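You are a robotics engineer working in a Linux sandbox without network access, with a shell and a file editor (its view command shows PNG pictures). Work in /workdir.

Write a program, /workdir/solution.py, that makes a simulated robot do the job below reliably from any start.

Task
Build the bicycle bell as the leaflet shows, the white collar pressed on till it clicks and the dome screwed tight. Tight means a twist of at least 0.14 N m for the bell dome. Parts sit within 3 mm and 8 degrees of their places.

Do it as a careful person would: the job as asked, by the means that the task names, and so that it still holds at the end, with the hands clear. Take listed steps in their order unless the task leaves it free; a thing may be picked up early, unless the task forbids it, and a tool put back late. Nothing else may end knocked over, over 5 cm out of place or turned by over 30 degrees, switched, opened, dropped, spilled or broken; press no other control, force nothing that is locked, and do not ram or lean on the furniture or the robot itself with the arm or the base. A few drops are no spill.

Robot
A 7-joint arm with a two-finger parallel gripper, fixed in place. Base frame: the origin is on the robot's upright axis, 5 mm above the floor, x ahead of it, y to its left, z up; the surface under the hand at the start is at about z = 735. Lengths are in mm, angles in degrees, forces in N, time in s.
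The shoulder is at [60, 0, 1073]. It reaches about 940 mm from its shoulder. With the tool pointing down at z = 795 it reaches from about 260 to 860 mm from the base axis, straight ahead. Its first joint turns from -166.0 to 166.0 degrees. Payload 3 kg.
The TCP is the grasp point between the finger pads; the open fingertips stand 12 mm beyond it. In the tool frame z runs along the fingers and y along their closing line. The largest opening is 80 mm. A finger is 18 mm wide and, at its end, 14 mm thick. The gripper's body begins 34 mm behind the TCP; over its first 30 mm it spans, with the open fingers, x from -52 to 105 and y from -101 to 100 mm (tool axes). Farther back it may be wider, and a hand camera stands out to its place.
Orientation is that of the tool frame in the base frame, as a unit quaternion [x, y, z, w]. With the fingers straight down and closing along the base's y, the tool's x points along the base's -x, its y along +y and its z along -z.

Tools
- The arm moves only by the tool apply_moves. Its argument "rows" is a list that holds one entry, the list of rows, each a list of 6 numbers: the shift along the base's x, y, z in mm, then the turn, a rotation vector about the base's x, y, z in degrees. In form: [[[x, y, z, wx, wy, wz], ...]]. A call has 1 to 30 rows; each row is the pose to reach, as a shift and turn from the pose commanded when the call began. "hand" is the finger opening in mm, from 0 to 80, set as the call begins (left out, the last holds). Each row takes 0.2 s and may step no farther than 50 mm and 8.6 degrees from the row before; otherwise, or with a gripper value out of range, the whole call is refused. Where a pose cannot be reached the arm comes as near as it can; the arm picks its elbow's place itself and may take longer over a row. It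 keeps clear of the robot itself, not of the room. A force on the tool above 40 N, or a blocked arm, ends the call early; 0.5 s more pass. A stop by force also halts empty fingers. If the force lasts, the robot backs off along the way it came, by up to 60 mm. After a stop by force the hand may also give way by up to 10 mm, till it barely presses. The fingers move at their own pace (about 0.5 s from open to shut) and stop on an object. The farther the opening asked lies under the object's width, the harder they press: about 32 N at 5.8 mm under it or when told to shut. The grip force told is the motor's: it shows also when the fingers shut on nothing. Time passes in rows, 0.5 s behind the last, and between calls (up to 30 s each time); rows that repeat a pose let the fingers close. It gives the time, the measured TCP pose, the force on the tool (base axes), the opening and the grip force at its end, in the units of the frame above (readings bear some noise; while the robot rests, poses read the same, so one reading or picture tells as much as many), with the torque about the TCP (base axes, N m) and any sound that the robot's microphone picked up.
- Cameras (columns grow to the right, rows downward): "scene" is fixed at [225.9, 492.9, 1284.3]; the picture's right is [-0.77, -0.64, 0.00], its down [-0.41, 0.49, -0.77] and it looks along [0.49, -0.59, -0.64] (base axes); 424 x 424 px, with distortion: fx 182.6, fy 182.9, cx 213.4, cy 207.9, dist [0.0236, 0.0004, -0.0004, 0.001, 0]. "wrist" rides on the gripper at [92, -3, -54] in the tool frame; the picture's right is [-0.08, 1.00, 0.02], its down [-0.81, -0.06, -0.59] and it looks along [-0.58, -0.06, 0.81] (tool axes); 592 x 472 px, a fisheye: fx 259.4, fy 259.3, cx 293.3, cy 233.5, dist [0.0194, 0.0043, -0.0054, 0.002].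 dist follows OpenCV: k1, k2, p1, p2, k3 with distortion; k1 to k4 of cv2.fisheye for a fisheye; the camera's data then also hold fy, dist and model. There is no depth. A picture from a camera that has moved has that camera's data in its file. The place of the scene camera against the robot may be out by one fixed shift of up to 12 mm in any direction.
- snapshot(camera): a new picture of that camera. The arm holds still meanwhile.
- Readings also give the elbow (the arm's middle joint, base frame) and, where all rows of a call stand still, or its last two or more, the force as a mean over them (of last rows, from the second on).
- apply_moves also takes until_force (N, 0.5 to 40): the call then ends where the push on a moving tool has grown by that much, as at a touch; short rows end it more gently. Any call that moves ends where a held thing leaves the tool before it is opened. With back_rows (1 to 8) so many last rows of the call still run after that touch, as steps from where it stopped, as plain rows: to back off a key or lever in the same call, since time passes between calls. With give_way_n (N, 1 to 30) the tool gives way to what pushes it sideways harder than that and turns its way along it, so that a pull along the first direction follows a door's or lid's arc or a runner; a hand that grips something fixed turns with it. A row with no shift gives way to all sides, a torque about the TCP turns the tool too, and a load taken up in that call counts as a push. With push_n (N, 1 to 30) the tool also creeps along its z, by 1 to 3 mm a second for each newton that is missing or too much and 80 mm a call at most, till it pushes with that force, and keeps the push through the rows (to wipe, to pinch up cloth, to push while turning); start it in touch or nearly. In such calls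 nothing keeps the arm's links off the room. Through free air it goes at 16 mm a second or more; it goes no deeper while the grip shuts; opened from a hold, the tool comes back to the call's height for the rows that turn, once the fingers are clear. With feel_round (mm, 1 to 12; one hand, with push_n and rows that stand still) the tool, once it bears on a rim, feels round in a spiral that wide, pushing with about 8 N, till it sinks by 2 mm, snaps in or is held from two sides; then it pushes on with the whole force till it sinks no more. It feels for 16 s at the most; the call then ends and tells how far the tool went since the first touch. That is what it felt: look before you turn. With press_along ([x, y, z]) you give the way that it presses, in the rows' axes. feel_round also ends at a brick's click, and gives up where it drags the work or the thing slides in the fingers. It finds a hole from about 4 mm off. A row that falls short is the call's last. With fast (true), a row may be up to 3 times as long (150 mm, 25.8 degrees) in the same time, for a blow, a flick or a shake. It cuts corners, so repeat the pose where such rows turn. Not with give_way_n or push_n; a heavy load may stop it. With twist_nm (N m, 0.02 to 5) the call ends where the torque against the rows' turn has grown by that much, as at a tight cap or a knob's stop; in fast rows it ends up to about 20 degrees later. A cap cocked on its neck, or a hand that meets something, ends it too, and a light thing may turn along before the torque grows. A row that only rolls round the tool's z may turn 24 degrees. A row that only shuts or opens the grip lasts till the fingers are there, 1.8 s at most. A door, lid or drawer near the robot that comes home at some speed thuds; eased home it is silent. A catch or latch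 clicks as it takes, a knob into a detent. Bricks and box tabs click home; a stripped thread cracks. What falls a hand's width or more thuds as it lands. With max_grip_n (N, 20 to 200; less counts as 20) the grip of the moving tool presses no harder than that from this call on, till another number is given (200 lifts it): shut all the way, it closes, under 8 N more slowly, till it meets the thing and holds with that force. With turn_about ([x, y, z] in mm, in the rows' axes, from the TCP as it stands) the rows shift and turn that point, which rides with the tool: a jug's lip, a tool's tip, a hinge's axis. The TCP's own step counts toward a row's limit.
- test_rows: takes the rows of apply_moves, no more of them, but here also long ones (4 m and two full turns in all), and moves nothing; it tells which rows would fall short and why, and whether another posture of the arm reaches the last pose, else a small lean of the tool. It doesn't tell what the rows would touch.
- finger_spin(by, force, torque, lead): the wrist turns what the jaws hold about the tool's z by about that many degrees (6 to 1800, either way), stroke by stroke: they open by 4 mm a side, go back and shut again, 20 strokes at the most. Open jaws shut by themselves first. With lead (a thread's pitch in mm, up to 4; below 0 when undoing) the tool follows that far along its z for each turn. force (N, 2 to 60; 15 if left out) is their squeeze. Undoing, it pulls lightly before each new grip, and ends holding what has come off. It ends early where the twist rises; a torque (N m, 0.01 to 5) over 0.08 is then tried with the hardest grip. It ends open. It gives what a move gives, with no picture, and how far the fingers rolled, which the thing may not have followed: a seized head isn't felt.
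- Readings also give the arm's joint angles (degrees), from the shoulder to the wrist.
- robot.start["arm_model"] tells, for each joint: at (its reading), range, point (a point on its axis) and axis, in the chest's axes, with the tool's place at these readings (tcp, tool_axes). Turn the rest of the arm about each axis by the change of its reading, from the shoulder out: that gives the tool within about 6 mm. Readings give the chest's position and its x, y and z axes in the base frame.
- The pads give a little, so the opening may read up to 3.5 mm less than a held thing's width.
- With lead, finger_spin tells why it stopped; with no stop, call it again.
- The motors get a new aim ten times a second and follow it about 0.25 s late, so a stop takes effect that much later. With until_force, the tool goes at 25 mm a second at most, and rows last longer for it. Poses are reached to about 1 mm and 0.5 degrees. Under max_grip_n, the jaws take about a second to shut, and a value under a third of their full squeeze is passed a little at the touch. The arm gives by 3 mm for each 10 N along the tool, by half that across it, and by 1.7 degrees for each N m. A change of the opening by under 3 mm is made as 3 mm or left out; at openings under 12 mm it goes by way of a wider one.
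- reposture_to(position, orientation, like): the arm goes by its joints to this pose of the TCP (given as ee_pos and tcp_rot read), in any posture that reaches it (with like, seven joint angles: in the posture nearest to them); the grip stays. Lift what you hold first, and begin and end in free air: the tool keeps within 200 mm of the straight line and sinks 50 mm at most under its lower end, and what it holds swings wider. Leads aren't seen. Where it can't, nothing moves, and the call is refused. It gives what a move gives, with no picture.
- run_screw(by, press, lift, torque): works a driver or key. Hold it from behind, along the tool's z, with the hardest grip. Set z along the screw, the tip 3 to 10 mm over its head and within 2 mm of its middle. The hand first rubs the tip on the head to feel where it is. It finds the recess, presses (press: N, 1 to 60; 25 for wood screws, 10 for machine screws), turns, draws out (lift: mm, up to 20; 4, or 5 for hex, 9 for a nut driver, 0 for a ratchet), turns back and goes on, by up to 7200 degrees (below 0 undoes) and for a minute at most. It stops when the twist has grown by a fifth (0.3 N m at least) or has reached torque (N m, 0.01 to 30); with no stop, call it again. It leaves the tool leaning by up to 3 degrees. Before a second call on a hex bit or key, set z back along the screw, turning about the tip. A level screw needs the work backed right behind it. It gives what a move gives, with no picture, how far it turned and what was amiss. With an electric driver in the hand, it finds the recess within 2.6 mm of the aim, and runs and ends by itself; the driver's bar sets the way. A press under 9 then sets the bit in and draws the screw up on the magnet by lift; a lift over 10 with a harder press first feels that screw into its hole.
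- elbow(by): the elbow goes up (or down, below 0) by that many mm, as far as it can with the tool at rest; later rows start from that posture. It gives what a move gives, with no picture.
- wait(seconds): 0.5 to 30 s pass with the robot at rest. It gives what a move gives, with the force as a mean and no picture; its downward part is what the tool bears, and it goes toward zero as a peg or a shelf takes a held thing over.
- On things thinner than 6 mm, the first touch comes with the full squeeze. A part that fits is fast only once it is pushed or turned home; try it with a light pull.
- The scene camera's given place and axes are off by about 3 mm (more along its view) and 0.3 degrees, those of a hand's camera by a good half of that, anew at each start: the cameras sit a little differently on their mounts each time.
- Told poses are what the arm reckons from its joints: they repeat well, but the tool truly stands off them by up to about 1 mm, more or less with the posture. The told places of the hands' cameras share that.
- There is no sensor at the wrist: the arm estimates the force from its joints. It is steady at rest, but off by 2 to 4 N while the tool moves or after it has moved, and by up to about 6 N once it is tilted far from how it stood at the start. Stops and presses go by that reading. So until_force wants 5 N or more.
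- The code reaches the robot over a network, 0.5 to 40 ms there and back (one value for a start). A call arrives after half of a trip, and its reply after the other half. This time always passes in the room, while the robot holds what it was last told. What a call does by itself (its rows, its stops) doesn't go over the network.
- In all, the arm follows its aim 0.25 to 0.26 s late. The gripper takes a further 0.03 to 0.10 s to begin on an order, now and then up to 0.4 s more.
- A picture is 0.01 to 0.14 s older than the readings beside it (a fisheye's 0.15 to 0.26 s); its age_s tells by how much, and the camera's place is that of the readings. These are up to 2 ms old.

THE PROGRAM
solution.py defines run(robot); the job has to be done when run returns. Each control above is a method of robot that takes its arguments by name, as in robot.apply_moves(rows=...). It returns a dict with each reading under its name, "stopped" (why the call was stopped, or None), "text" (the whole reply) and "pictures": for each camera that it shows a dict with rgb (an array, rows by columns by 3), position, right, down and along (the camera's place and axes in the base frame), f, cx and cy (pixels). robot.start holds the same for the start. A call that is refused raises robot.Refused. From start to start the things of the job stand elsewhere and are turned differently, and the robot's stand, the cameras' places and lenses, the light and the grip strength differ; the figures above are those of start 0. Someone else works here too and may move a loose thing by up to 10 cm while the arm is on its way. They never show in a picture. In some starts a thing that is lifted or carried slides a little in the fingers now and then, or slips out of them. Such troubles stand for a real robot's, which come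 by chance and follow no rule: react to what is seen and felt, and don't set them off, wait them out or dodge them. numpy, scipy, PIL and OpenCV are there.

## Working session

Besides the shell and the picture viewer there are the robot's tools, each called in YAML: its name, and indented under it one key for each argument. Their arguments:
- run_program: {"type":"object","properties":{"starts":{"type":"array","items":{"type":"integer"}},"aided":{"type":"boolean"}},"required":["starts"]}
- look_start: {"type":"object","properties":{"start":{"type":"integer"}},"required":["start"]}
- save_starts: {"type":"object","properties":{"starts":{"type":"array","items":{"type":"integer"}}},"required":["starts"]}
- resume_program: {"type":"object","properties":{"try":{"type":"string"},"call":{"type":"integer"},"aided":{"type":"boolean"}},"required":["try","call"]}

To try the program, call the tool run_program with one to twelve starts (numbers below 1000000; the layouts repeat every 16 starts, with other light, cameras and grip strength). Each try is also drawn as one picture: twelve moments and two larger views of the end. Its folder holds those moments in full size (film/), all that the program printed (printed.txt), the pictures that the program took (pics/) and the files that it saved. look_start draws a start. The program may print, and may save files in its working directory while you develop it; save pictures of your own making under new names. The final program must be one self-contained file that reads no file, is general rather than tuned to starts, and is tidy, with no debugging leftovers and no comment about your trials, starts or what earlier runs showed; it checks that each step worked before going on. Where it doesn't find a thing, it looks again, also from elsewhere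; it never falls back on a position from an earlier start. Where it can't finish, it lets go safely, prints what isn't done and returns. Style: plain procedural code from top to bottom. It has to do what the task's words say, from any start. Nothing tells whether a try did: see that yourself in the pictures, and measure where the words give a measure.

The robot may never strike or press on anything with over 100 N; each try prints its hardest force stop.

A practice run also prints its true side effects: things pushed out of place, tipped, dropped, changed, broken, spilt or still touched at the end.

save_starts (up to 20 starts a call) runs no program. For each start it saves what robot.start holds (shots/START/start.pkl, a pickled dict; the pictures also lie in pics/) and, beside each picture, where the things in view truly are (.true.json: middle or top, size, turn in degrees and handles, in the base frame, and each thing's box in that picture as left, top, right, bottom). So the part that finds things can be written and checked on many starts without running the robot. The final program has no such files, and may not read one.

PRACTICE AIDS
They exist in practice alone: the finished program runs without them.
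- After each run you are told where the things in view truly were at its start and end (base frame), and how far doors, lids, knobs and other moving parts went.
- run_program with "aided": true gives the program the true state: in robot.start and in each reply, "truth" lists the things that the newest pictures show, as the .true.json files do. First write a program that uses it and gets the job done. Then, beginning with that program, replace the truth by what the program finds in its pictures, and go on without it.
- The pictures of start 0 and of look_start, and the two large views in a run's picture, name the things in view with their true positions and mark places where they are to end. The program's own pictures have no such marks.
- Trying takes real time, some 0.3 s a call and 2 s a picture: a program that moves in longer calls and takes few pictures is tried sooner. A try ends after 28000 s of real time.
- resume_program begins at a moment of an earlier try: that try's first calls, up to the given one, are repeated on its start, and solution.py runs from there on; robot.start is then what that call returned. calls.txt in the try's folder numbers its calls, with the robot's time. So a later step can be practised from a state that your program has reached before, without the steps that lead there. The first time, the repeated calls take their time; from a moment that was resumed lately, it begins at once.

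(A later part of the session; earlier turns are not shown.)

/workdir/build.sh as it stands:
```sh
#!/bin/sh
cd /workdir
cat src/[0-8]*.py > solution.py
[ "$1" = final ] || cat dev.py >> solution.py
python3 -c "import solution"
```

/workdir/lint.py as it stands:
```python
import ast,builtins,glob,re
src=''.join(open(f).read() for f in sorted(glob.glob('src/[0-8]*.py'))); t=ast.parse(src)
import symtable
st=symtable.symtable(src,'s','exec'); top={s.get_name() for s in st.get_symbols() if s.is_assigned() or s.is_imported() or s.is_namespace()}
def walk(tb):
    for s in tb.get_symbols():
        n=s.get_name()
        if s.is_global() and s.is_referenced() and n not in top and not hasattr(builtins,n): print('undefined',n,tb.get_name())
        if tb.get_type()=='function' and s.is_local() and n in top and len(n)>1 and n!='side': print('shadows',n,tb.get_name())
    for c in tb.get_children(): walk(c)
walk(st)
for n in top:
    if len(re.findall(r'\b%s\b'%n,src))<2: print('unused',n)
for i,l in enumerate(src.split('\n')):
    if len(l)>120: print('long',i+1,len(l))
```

```bash
cd /workdir; ls src; wc -l src/*
```

```text
10_head.py
20_models.py
25_parts.py
30_vision.py
40_motion.py
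45_plan.py
50_survey.py
55_locate.py
60_steps.py
   87 src/10_head.py
  130 src/20_models.py
   45 src/25_parts.py
  245 src/30_vision.py
  123 src/40_motion.py
  207 src/45_plan.py
  142 src/50_survey.py
  204 src/55_locate.py
  306 src/60_steps.py
 1489 total
```

```bash
cd /workdir && ./build.sh final && python3 lint.py; sed -n 1,510p solution.py
```

```text
unused run
"""Builds the bicycle bell: lever, gear, striker arm, two rings, collar, dome.

Things are found by fitting the edges of simple solid models to wrist pictures.
Poses are 4 x 4 matrices in the base frame; lengths are in mm, angles in degrees.
"""
import functools
import itertools
from types import SimpleNamespace

import cv2
import numpy as np
from scipy.optimize import least_squares
from scipy.spatial import ConvexHull
from scipy.spatial.distance import cdist
from scipy.spatial.transform import Rotation

UP = np.array([0.0, 0.0, 1.0])


class Mishap(Exception):
    """A step went wrong, and can be tried again."""


class GiveUp(Exception):
    """The job can't be carried on."""


# ---------------------------------------------------------------- poses

def shift(x=0.0, y=0.0, z=0.0):
    pose = np.eye(4)
    pose[:3, 3] = x, y, z
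    return pose


def turn(x=0.0, y=0.0, z=0.0):
    pose = np.eye(4)
    pose[:3, :3] = cv2.Rodrigues(np.radians([float(x), float(y), float(z)]))[0]
    return pose


def nudged(pose, by=(0, 0, 0), about=(0, 0, 0)):
    """The pose shifted along, and turned on the spot about, the base axes."""
    result = turn(*about) @ pose
    result[:3, 3] = pose[:3, 3] + by
    return result


def apply(pose, points):
    return np.asarray(points, float) @ pose[:3, :3].T + pose[:3, 3]


def inverse(pose):
    return np.linalg.inv(pose)


def bearing(vector):
    return np.degrees(np.arctan2(vector[1], vector[0]))


def wrap(angle, period=360.0):
    return (angle + period / 2) % period - period / 2


def tilt_of(pose):
    return np.degrees(np.arccos(np.clip(pose[2, 2], -1, 1)))


def difference(start, goal):
    """The shift and the rotation vector, in base axes, that lead from one pose to the other."""
    spin = Rotation.from_matrix(goal[:3, :3] @ start[:3, :3].T).as_rotvec(degrees=True)
    return np.r_[goal[:3, 3] - start[:3, 3], spin]


def distance(one, other):
    return np.linalg.norm(one[:3, 3] - other[:3, 3])


def hand_pose(point, heading, lean=0.0):
    """Fingers down at the point, the camera looking toward heading; lean swings the fingers that way."""
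    return shift(*point) @ turn(z=heading) @ turn(y=180 - lean)


def heading_of(tool):
    return bearing(tool[:, 1]) - 90


# ---------------------------------------------------------------- solid models

def polar(radius, angles):
    angles = np.radians(angles)
    return radius * np.stack([np.cos(angles), np.sin(angles)], -1)


def prism(outline, low, high):
    return np.array([(x, y, z) for x, y in outline for z in (low, high)], float)


def box(xs, ys, zs):
    return np.array(list(itertools.product(xs, ys, zs)), float)


def lathe(profile, at=(0, 0), sides=24):
    """A round body about an upright axis, from (radius, height) pairs."""
    angles = np.arange(sides) * 360 / sides
    return np.array([(x, y, z) for radius, z in profile
                     for x, y in polar(radius / np.cos(np.pi / sides), angles) + at])


def solid(pieces, circles=(), colour=None, spacing=1.0):
    """Samples the edges of a union of convex pieces.

    circles are the mouths of holes: (radius, height, +1 on top or -1 beneath).
    colour holds the ranges of lightness, redness and yellowness, as logarithms against the board's blue.
    """
    hulls = [ConvexHull(piece) for piece in pieces]
    planes = [np.unique(hull.equations.round(5), axis=0) for hull in hulls]
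    samples, flesh = [], []
    for index, hull in enumerate(hulls):
        rows = []
        for face, others in enumerate(hull.neighbors):
            for corner, other in enumerate(others):
                one, two = hull.equations[[face, other], :3]
                if other > face and one @ two < 0.9999:
                    a, b = hull.points[np.delete(hull.simplices[face], corner)]
                    length = np.linalg.norm(b - a)
                    count = max(1, round(length / spacing))
                    rows += [(a + (b - a) * (i + 0.5) / count, (b - a) / length, one, two) for i in range(count)]
        rows = np.array(rows)
        flesh.append(0.7 * rows[:, 0] + 0.3 * hull.points.mean(0))
        for other, side in itertools.product(planes[:index] + planes[index + 1:], (0.2, -0.2)):
            beside = rows[:, 0] + side * (rows[:, 2] - rows[:, 3])
            rows = rows[(beside @ other[:, :3].T + other[:, 3]).max(1) > 0]
        samples.append(rows)
    for radius, height, side in circles:
        samples.append(np.array([((radius * c, radius * s, height), (-s, c, 0), side * UP, np.zeros(3))
                                 for c, s in polar(1, np.arange(0, 360, min(20, np.degrees(spacing / radius))))]))
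    flesh = np.vstack(flesh)
    return {"edges": np.vstack(samples), "planes": planes, "corners": np.vstack(pieces), "colour": colour,
            "flesh": flesh[::1 + len(flesh) // 50]}


def inside(model, points):
    columns = np.vstack([points.T, np.ones(len(points))])
    return np.any([(planes @ columns).max(0) < 0 for planes in model["planes"]], axis=0)


# The stand and the board have their origin on the board's top face, x along the bar, y toward the leaflet.
TABLE = 735.0           # roughly, in the base frame
BOARD_THICKNESS = 12.0
PLATE_TOP = 19.5
FLOOR = 62.4            # the dish's floor above the board
RIM = FLOOR + 4.0
PIN_TOP = FLOOR + 6.6
POST_TOP = FLOOR + 24.2
LEVER_PIN = (-13.0, -6.0)
GEAR_PIN = (0.0, 14.0)
ARM_PIN = 16.0
PITCH = 0.8
THREAD = 1440           # about how far the dome turns before it is home

STAND = solid(
    [box((-59, 59), (-42, 42), (0, PLATE_TOP)),
     apply(shift(z=44) @ turn(y=90), lathe([(10.8, -58), (10.8, 58)])),
     box((-53, -43), (-14, 14), (PLATE_TOP, 44)), box((43, 53), (-14, 14), (PLATE_TOP, 44)),
     lathe([(27.5, FLOOR - 2), (27.5, FLOOR)], sides=48),
     lathe([(2.5, FLOOR), (2.5, POST_TOP - 1.5), (1.3, POST_TOP)], sides=16)]
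    + [lathe([(1.8, FLOOR), (1.8, PIN_TOP - 1.5), (0.8, PIN_TOP)], pin, 12) for pin in (LEVER_PIN, GEAR_PIN)]
    + [prism([*polar(25.8, [a, a + 8]), *polar(27.55, [a, a + 8])], FLOOR, RIM) for a in range(238, 566, 8)],
    [(25.7, FLOOR, 1)], spacing=2.3)
PLATE = solid([box((-61, 61), (-44, 44), (0, PLATE_TOP))], spacing=2.5)  # with its rounded rim, which hardly shows
BOARD = solid([box((-230, 230), (-120, 120), (-0.1, 0))], spacing=6.0)
PEGS = np.array([(-168, 50, 9.1), (-105, 50, 9.1), (100, 50, 10.1), (107.5, -55, 10.1), (163.3, -55, 10.1)])
BLOCK = np.array([-157.8, -55.3, 8.3])
HANDLE = [(-45, 0), (-45, 21), (-42, 29), (-34, 32), (34, 32), (42, 29), (45, 21), (45, 0)]
# Edges of the block, the board and its handles: x, y, the heights of foot and top, and the way they face.
PROPS = [(BLOCK[0] + x, BLOCK[1] + y, 0, BLOCK[2], bearing((x, y))) for x, y in ((0, -17), (20, 0), (0, 17), (-20, 0))]
PROPS += [(x, -120, -BOARD_THICKNESS, 0, -90) for x in (-150, 0, 150)]
PROPS += [(x, y, 0, 35, bearing((-x, 0))) for x in (219, -219) for y in (0, -12, 12)]
ROD = lathe([(1.2, -3), (3.2, -1), (3.2, 1), (1.2, 3)], sides=8)
KIT = solid([box((-230, 230), (-120, 120), (-BOARD_THICKNESS, 0)), box((-20, 20), (-17, 17), (-8.3, 0)) + BLOCK]
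            + [lathe([(4.8, 0), (4.8, z)], (x, y), 12) for x, y, z in PEGS]
            + [np.vstack([ROD + (x, *a), ROD + (x, *b)]) for x in (-222.3, 222.3) for a, b in zip(HANDLE, HANDLE[1:])],
            spacing=4.0)
ROOM = solid([box((-500, 500), (-500, 400), (-80, -BOARD_THICKNESS)),
              np.array([(x, *yz) for x in (-260, 260) for yz in ((132, -12), (400, -12), (266, 260))])], spacing=20.0)

# A part has its origin at the lower end of its bore.
LEVER = solid([lathe([(4.5, 0), (4.5, 6)]), box((-29, 0), (-3.5, 3.5), (0, 2.4)),
               box((-30.7, -28.6), (-6.7, 6.7), (0, 11.7)),
               prism([(0, -2), (0, 2), *polar(19.8, [-7, 6, 18, 31])], 0, 2.4)],
              [(2.3, 6, 1), (2.3, 0, -1)], [(-2, -0.4), (0.15, 0.5), (0.2, 0.75)])
GEAR = solid([lathe([(9.7, 3), (9.7, 6.2)], sides=48), lathe([(3.7, 0), (3.7, 3)])],
             [(2.1, 6.2, 1), (2.1, 0, -1)], [(-1.8, 1.2), (0.25, 0.85), (0.85, 4)])
GEAR["edges"] = GEAR["edges"][abs(np.hypot(*GEAR["edges"][:, 0, :2].T) - 3.7) > 1]  # the pinion hardly shows
ARM = solid([box((-21.5, 21.5), (-4.9, 4.9), (7.5, 10)), lathe([(6, 7.5), (6, 10)]), lathe([(4.7, 0), (4.7, 7.5)])]
            + [lathe([(1.6, 10), (1.6, 14.8), (0.7, 16)], (x, 0), 10) for x in (-ARM_PIN, ARM_PIN)],
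            [(2.7, 10, 1), (2.7, 0, -1)], [(-1.8, 0.8), (0.6, 4), (0.2, 3)])
RING = solid([lathe([(6.5, 0), (6.5, 4)], sides=40)],
             [(2.3, 4, 1), (2.3, 0, -1)], [(-0.6, 1.5), (0.15, 0.45), (0.18, 0.6)])
COLLAR = solid([lathe([(6, 0), (6, 7)], sides=40)],
               [(2.6, 7, 1), (2.6, 0, -1)], [(-0.1, 1.5), (0.15, 0.42), (0.18, 0.5)])
DOME = solid([lathe([(29, 0), (29, 7.5), (28.3, 10), (26.8, 13.3), (24.8, 16), (21.5, 18.8), (16, 21), (8, 22.2)],
                    sides=72)], [], [(-1.5, 0.8), (-2, 0.05), (0.15, 1.2)], spacing=3.0)

# A finger's pad, in tool axes, with its face at y = 0. Its end is rounded.
TIP = 12.0
CORNER = 5.2
PAD_OUTLINE = [(side * x, z) for side in (-1, 1)
               for x, z in [(8.9, -5.6), *(polar(CORNER, [0, 30, 60, 90]) + (8.9 - CORNER, TIP - CORNER))]]
PAD = solid([np.array([(x, y, z) for x, z in PAD_OUTLINE for y in (0, 8.7)])])
HAND_BODY = [np.vstack([box((-21, 21), (-101, 101), [-34]), box((-32, 32), (-103, 103), [-105])]),
             box((-52, 0), (-16, 16), (-80, -42)), box((-55, 70), (-101, 101), (-200, -105)),
             np.array([(x, y, z) for x, z in ((96, -45), (108, -65), (85, -85), (25, -100), (25, -85), (72, -56))
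                       for y in (-20, 20)])]


@functools.lru_cache
def hand_model(width, spread, margin):
    """The hand as it opens from width by spread, grown by the margin everywhere but at the fingertips."""
    out, room = spread / 2 + margin, 2 * margin
    pad = np.array([(x + margin * np.sign(x), y, z) for x, z in PAD_OUTLINE for y in (0, 14 + out)])
    shank = np.vstack([box((-9 - margin, 9 + margin), (8, 16 + out), [-5]),
                       box((-10.5 - margin, 10.5 + margin), (12, 27 + out), (-22, -34))])
    jaws = [(piece + (0, width / 2, 0)) * (1, side, 1) for piece in (pad, shank) for side in (-1, 1)]
    body = [(piece[:, None] + box(*[(-room, room)] * 3)).reshape(-1, 3) for piece in HAND_BODY]
    return solid(jaws + body if margin else jaws, spacing=10.0)


def list_parts():
    """The parts in the leaflet's order.

    seat: its place on the stand. entry: how far above the seat its bore meets the pin.
    period: the turn after which it looks the same (0 if round). heading: the hand's best heading over the stand.
    holder: the kit's peg for it, where it is looked for first. rests: the ways it can lie on a flat face.
    grips, the best first: (x and z of the gripped point, closing axis, width, the fingertips' depth under the point).
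    end: where it is pinched to turn it straight, if it can swing round.
    """
    def part(name, model, seat, pin_top, period, heading, holder, rests, grips, end=None):
        return SimpleNamespace(name=name, model=model, seat=seat, entry=pin_top - seat[2, 3], period=period,
                               heading=heading, holder=holder, rests=[turn(), *rests], grips=grips, end=end,
                               pose=None, doubted=np.eye(4), bumps=[], misses=[], taken=False, done=False)

    return [
        part("lever", LEVER, shift(*LEVER_PIN, FLOOR) @ turn(z=61), PIN_TOP, 360, 61, None,
             [turn(y=169), turn(x=90) @ turn(z=-5), turn(x=-90) @ turn(z=-3)],
             [(-4, 4.2, 1, 9, 2.2), (-5.7, 2, 0, 50.5, 4), (-29.7, 6, 1, 14, 4), (0, 3, 2, 6, 4)], (-29.7, 0, 6)),
        part("gear", GEAR, shift(*GEAR_PIN, FLOOR), PIN_TOP, 0, 90, PEGS[1],
             [turn(x=180), turn(x=90)], [(0, 4.6, 1, 19.5, 2.4), (0, 3.1, 2, 6.2, 2)]),
        part("striker arm", ARM, shift(z=FLOOR), POST_TOP, 180, 90, PEGS[0],
             [turn(x=76), turn(x=132)],
             [(0, 9, 0, 43, 4.5), (0, 9, 1, 12, 3), (16, 9, 1, 9.8, 3), (-16, 9, 1, 9.8, 3), (0, 5, 2, 10, 4)],
             (18, 0, 8.3)),
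        *[part(f"{side} ring", RING, shift(x, 0, FLOOR + 10), FLOOR + 16, 0, 180, peg,
               [turn(x=90)], [(0, 2, 1, 13, 4), (0, 2, 2, 4, 3)], (x / 8, 0, -1))
          for side, x, peg in (("left", -ARM_PIN, PEGS[4]), ("right", ARM_PIN, PEGS[3]))],
        part("collar", COLLAR, shift(z=FLOOR + 10), POST_TOP, 0, 180, PEGS[2],
             [turn(x=90)], [(0, 3.5, 1, 12, 2.9), (0, 3.5, 2, 7, 3), (0, 5.5, 1, 12, 1)]),
        part("dome", DOME, shift(z=FLOOR + 8), FLOOR + 12, 0, 105, None,
             [turn(x=180)], [(0, 5, 1, 58, 3.8)])]


# ---------------------------------------------------------------- pictures

def edge_map(tone, faint):
    """For each pixel, the edge's doubled direction as a vector that is 1 long where the edge is plain."""
    gx, gy = (cv2.Sobel(tone, cv2.CV_32F, dx, 1 - dx) / 8 for dx in (1, 0))
    xx, xy, yy = (gx * gx).sum(2), (gx * gy).sum(2), (gy * gy).sum(2)
    return np.dstack([xx - yy, 2 * xy]) / (xx + yy + faint ** 2)[..., None]


def make_view(picture):
    """A wrist picture with its told camera pose, and a sharp and a soft map of its edges."""
    told = np.eye(4)
    told[:3] = np.transpose([picture[key] for key in ("right", "down", "along", "position")])
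    rgb = np.asarray(picture["rgb"], np.float32)
    tone = cv2.GaussianBlur(16 * np.sqrt(rgb + 8), (0, 0), 0.7)
    return {"told": told, "pose": told, "rgb": rgb, "tone": tone,
            "sharp": edge_map(tone, 5), "soft": edge_map(cv2.GaussianBlur(tone, (0, 0), 1.8), 3.5),
            "focal": np.array([picture["f"], picture["fy"]]), "centre": np.array([picture["cx"], picture["cy"]]),
            "dist": np.r_[np.asarray(picture["dist"])[::-1], 1.0]}


def project(view, points):
    local = (points - view["pose"][:3, 3]) @ view["pose"][:3, :3]
    radius = np.hypot(local[..., 0], local[..., 1]) + 1e-9
    angle = np.arctan2(radius, local[..., 2])
    scale = angle * np.polyval(view["dist"], angle * angle) / radius
    return local[..., :2] * scale[..., None] * view["focal"] + view["centre"]


def framed(view, pixels):
    within = ((pixels > 3) & (pixels < np.array(view["rgb"].shape[1::-1]) - 4)).all(-1)
    return within & (np.linalg.norm(pixels - view["centre"], axis=-1) < 285)


def sample(image, pixels, how=cv2.INTER_LINEAR):
    return cv2.remap(image, pixels.astype(np.float32), None, how)


def hidden(points, eye, model, pose):
    """Which of the points the model hides from the eye."""
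    points, eye = apply(inverse(pose), points), apply(inverse(pose), eye)
    result = np.zeros(len(points), bool)
    for planes in model["planes"]:
        height = points @ planes[:, :3].T + planes[:, 3] + 0.1
        slope = (eye - points) @ planes[:, :3].T + 1e-12
        cut = -height / slope
        result |= np.where(slope < 0, cut, 0).max(1, initial=0) < np.where(slope > 0, cut, 1).min(1, initial=1)
    return result


def seen_edges(view, model, pose, screens=()):
    """The model's edge samples that show in the view, past the (model, pose) screens."""
    eye = view["pose"][:3, 3]
    edges = model["edges"]
    facing = np.einsum("nkc,nc->nk", edges[:, 2:], apply(inverse(pose), eye) - edges[:, 0]) > 0
    sharp = (edges[:, 2] * edges[:, 3]).sum(1) < 0.65
    edges = edges[(facing[:, 0] != facing[:, 1]) | (facing.all(1) & sharp)]
    for screen in [(model, pose), *screens]:
        edges = edges[~hidden(apply(pose, edges[:, 0]), eye, *screen)]
    return edges[framed(view, project(view, apply(pose, edges[:, 0])))]


def trace(view, edges, pose):
    """Where edge samples lie in the picture, and their normals there."""
    pixels = project(view, apply(pose, edges[:, 0]))
    along = project(view, apply(pose, edges[:, 0] + 0.1 * edges[:, 1])) - pixels
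    along /= np.linalg.norm(along, axis=1, keepdims=True) + 1e-9
    return pixels, along[:, ::-1] * [1, -1]


def tint(view, pixels):
    red, green, blue = np.moveaxis(np.log((sample(view["rgb"], pixels) + 8) / (view["blue"] + 8)), -1, 0)
    return np.stack([(red + green + blue) / 3, red - green, (red + green) / 2 - blue], -1)


def likeness(view, points, model):
    """How much the picture has the model's colour at the points, from 0 to 1."""
    pixels = project(view, points)
    colour, (low, high) = tint(view, pixels), np.transpose(model["colour"])
    margin = np.minimum(colour - low, high - colour) / (0.3, 0.12, 0.15)
    return np.clip(1 + margin, 0, 1).prod(-1) * framed(view, pixels)


def edge_fit(grain, normals):
    """1 where a plain edge has the given normal, -1 where it runs across, 0 where there is none."""
    nx, ny = np.moveaxis(normals, -1, 0)
    return (grain[..., 0] * (nx * nx - ny * ny) + grain[..., 1] * 2 * nx * ny) / (nx * nx + ny * ny + 1e-9)


def grain_for(view, model):
    return view["soft" if model is GEAR else "sharp"]


def agreement(view, model, pose, shifts, screens, detail):
    """For each shift of the pose, how well the model's edges and its colour agree with the view."""
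    edges = seen_edges(view, model, pose, screens)
    flesh = apply(pose, model["flesh"])
    for screen in screens:
        flesh = flesh[~hidden(flesh, view["pose"][:3, 3], *screen)]
    if len(edges) < 12 or not len(flesh):
        return np.zeros((2, len(shifts)))
    edges, flesh = edges[::1 + len(edges) // detail], flesh[::1 + 3 * len(flesh) // detail]
    normals, scores = trace(view, edges, pose)[1], []
    for some in np.array_split(shifts[:, None], 1 + len(shifts) // 2000):
        grain = sample(grain_for(view, model), project(view, apply(pose, edges[:, 0]) + some))
        scores.append([edge_fit(grain, normals).mean(1),
                       likeness(view, flesh + some, model).mean(1) if model["colour"] else np.ones(len(some))])
    return np.hstack(scores)


def match(views, model, pose, shifts=np.zeros((1, 3)), screens=(), detail=150):
    """For each shift of the pose, how well it fits the views: 1 at best, 0 by chance. Glare may spoil some colour."""
    outline, colour = np.mean([agreement(view, model, pose, shifts, screens, detail) for view in views], axis=0)
    return outline * np.clip(1.6 * colour, 0.3, 1)


def own_match(views, model, pose, screens):
    """How well those edges show that can't be mistaken for the screens', with edges of all directions counted alike."""
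    total, weight = 0.0, 0.1
    for view in views:
        pixels, normals = trace(view, seen_edges(view, model, pose, screens), pose)
        for screen in screens:
            known, across = trace(view, seen_edges(view, *screen, screens), screen[1])
            gaps = np.abs(((pixels[:, None] - known) * across).sum(2))
            own = ~((gaps < 3) & (cdist(pixels, known) < 7) & (np.abs(normals @ across.T) > 0.8)).any(1)
            pixels, normals = pixels[own], normals[own]
        if len(pixels):
            weights = 1 / (5 + (np.abs(normals @ normals.T) > 0.9).sum(1))
            total += weights @ edge_fit(sample(grain_for(view, model), pixels[None])[0], normals)
            weight += weights.sum()
    return total / weight


def grid(reach, spacing, heights=(0,)):
    steps = np.arange(-round(reach / spacing), round(reach / spacing) + 1) * spacing
    return box(steps, steps, heights)


def search(views, model, poses, shifts, screens=(), detail=150):
    """The best of the poses at the best of the shifts, as (score, pose)."""
    scores = np.array([match(views, model, pose, shifts, screens, detail) for pose in poses])
    which, where = np.unravel_index(scores.argmax(), scores.shape)
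    return scores.max(), nudged(poses[which], shifts[where])


def best_of(fits):
    return max(fits, key=lambda pair: pair[0])


def snap_edges(view, model, pose, reach, screens=()):
    """Pairs the model's edge samples with the picture's edges within reach pixels."""
    edges = seen_edges(view, model, pose, screens)
    if not len(edges):
        return edges[:, 0], np.zeros((0, 2)), np.zeros((0, 2))
    pixels, normals = trace(view, edges, pose)
    steps = np.arange(-reach - 1, reach + 1.01, 0.25)
    profile = sample(view["tone"], pixels[:, None] + steps[:, None] * normals[:, None], cv2.INTER_CUBIC)
    slope = np.linalg.norm(profile[:, 6:] - profile[:, :-6], axis=2)
    before, here, after, steps = slope[:, :-2], slope[:, 1:-1], slope[:, 2:], steps[4:-4]
    merit = (here >= before) * (here > after) * here / (here + 12) * np.exp(-(steps / reach) ** 2)
    offsets = steps + 0.125 * (before - after) / np.minimum(before - 2 * here + after, -1e-6)
    best = np.arange(len(edges)), merit.argmax(1)
    found = pixels + np.clip(offsets[best], -reach, reach)[:, None] * normals
    return edges[:, 0], found, normals * merit[best][:, None]


def misfit(view, pose, pairs):
    points, found, normals = pairs
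    return ((project(view, apply(pose, points)) - found) * normals).sum(1)


def refine(views, model, pose, freedom, screens=(), reaches=(3, 2, 1.5)):
    """Fits the pose to the pictures; freedom is how far it may be off in x, y, z and about them."""
    freedom, change = np.array(freedom, float), np.zeros(6)

    def posed(change):
        return nudged(pose, *np.split(change * freedom, 2))

    for reach in reaches:
        pairs = [snap_edges(view, model, posed(change), reach, screens) for view in views]
        change = least_squares(
            lambda c: np.concatenate([0.5 * c] + [misfit(v, posed(c), p) for v, p in zip(views, pairs)]),
            change, loss="soft_l1", f_scale=0.3, max_nfev=12).x
    return match(views, model, posed(change), screens=screens)[0], posed(change)


def rate_poses(view, model, turns, places):
    """A quick and tolerant score for each of many poses, from the outline and the colour."""
    edges = model["edges"][::1 + len(model["edges"]) // 150]
    eyes = np.einsum("nc,ncd->nd", view["pose"][:3, 3] - places, turns)
    facing = np.einsum("mkc,nmc->knm", edges[:, 2:], eyes[:, None] - edges[:, 0]) > 0
    outline = facing[0] != facing[1]
    points, further, flesh = (some @ turns.transpose(0, 2, 1) + places[:, None]
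                              for some in (edges[:, 0], edges[:, 0] + edges[:, 1], model["flesh"]))
    pixels = project(view, points)
    fits = edge_fit(sample(view["soft"], pixels), (project(view, further) - pixels)[..., ::-1] * [1, -1])
    return (0.3 + (fits * outline).sum(1) / (outline.sum(1) + 1)) * likeness(view, flesh, model).mean(1)


def search_freely(views, model, point, screens):
    """The best pose near the point, however it is turned, as (score, pose); found by climbing from random poses."""
    random = np.random.default_rng(0)
    centre, size = model["flesh"].mean(0), np.ptp(model["corners"][:, 0])
    turns, middles = Rotation.random(5000, random_state=0).as_matrix(), random.normal(point, 2 + size / 8, (5000, 3))
    family = 1
    for keep, width in zip(np.geomspace(200, 16, 30).astype(int), np.geomspace(1.2, 0.08, 30)):
        scores = sum(rate_poses(view, model, turns, middles - turns @ centre) for view in views).reshape(-1, family)
        best = np.argsort(-scores.max(1))[:keep]
        best, family = best * family + scores.argmax(1)[best], 20
        changes = width * random.normal(0, [0.6, 0.2, 0.2, 3, 3, 3], (keep, family, 6))
        changes = (changes * np.linspace(0, 1.2, family)[:, None]).reshape(-1, 6)
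        turns = turns[best.repeat(family)] @ Rotation.from_rotvec(changes[:, :3]).as_matrix()
        middles = middles[best.repeat(family)] + changes[:, 3:]
    fits = []
    for rotation, spot in zip(turns[::family], middles[::family]):
        pose = shift(*spot - rotation @ centre)
        pose[:3, :3] = rotation
        fits.append(refine(views, model, pose, (2, 2, 2, 10, 10, 10), screens))
    return best_of(fits)


def blueness(rgb):
    return np.clip(((rgb[..., 2] - rgb[..., 0]) / (rgb[..., 2] + rgb[..., 0] + 20) - 0.03) / 0.08, 0, 1)


def find_board(view, height):
    """The blue board's pose in a wide view, as (score, pose)."""
    cell = 6.0
    steps = np.arange(-110, 111) * cell
    ground = box(steps, steps, [0]).reshape(len(steps), -1, 3) + [*view["pose"][:2, 3], height]
    blue = blueness(sample(view["rgb"], project(view, ground)))
    best = (-1, None)
    for yaw in range(0, 180, 3):
        x, y = np.abs(apply(turn(z=-yaw), grid(300, cell))[:, :2].T.reshape(2, 101, 101))
        inner, outer = (x < 230) & (y < 120), (x < 260) & (y < 150)
        scores = cv2.filter2D(blue, -1, inner / inner.sum() - (outer & ~inner) / (outer & ~inner).sum(),
                              borderType=cv2.BORDER_CONSTANT)
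        if scores.max() > best[0]:
            centre = ground.reshape(-1, 3)[scores.argmax()]
            facing = bearing(centre) - 90
            best = scores.max(), shift(*centre) @ turn(z=facing + wrap(yaw - facing, 180))
    score, pose = refine([view], BOARD, best[1], (30, 30, 30, 0, 0, 5), reaches=(10, 7, 4, 2))
    return min(score, best[0]), pose


# ---------------------------------------------------------------- moving

SHOULDER = np.array([60.0, 0.0, 1073.0])
```

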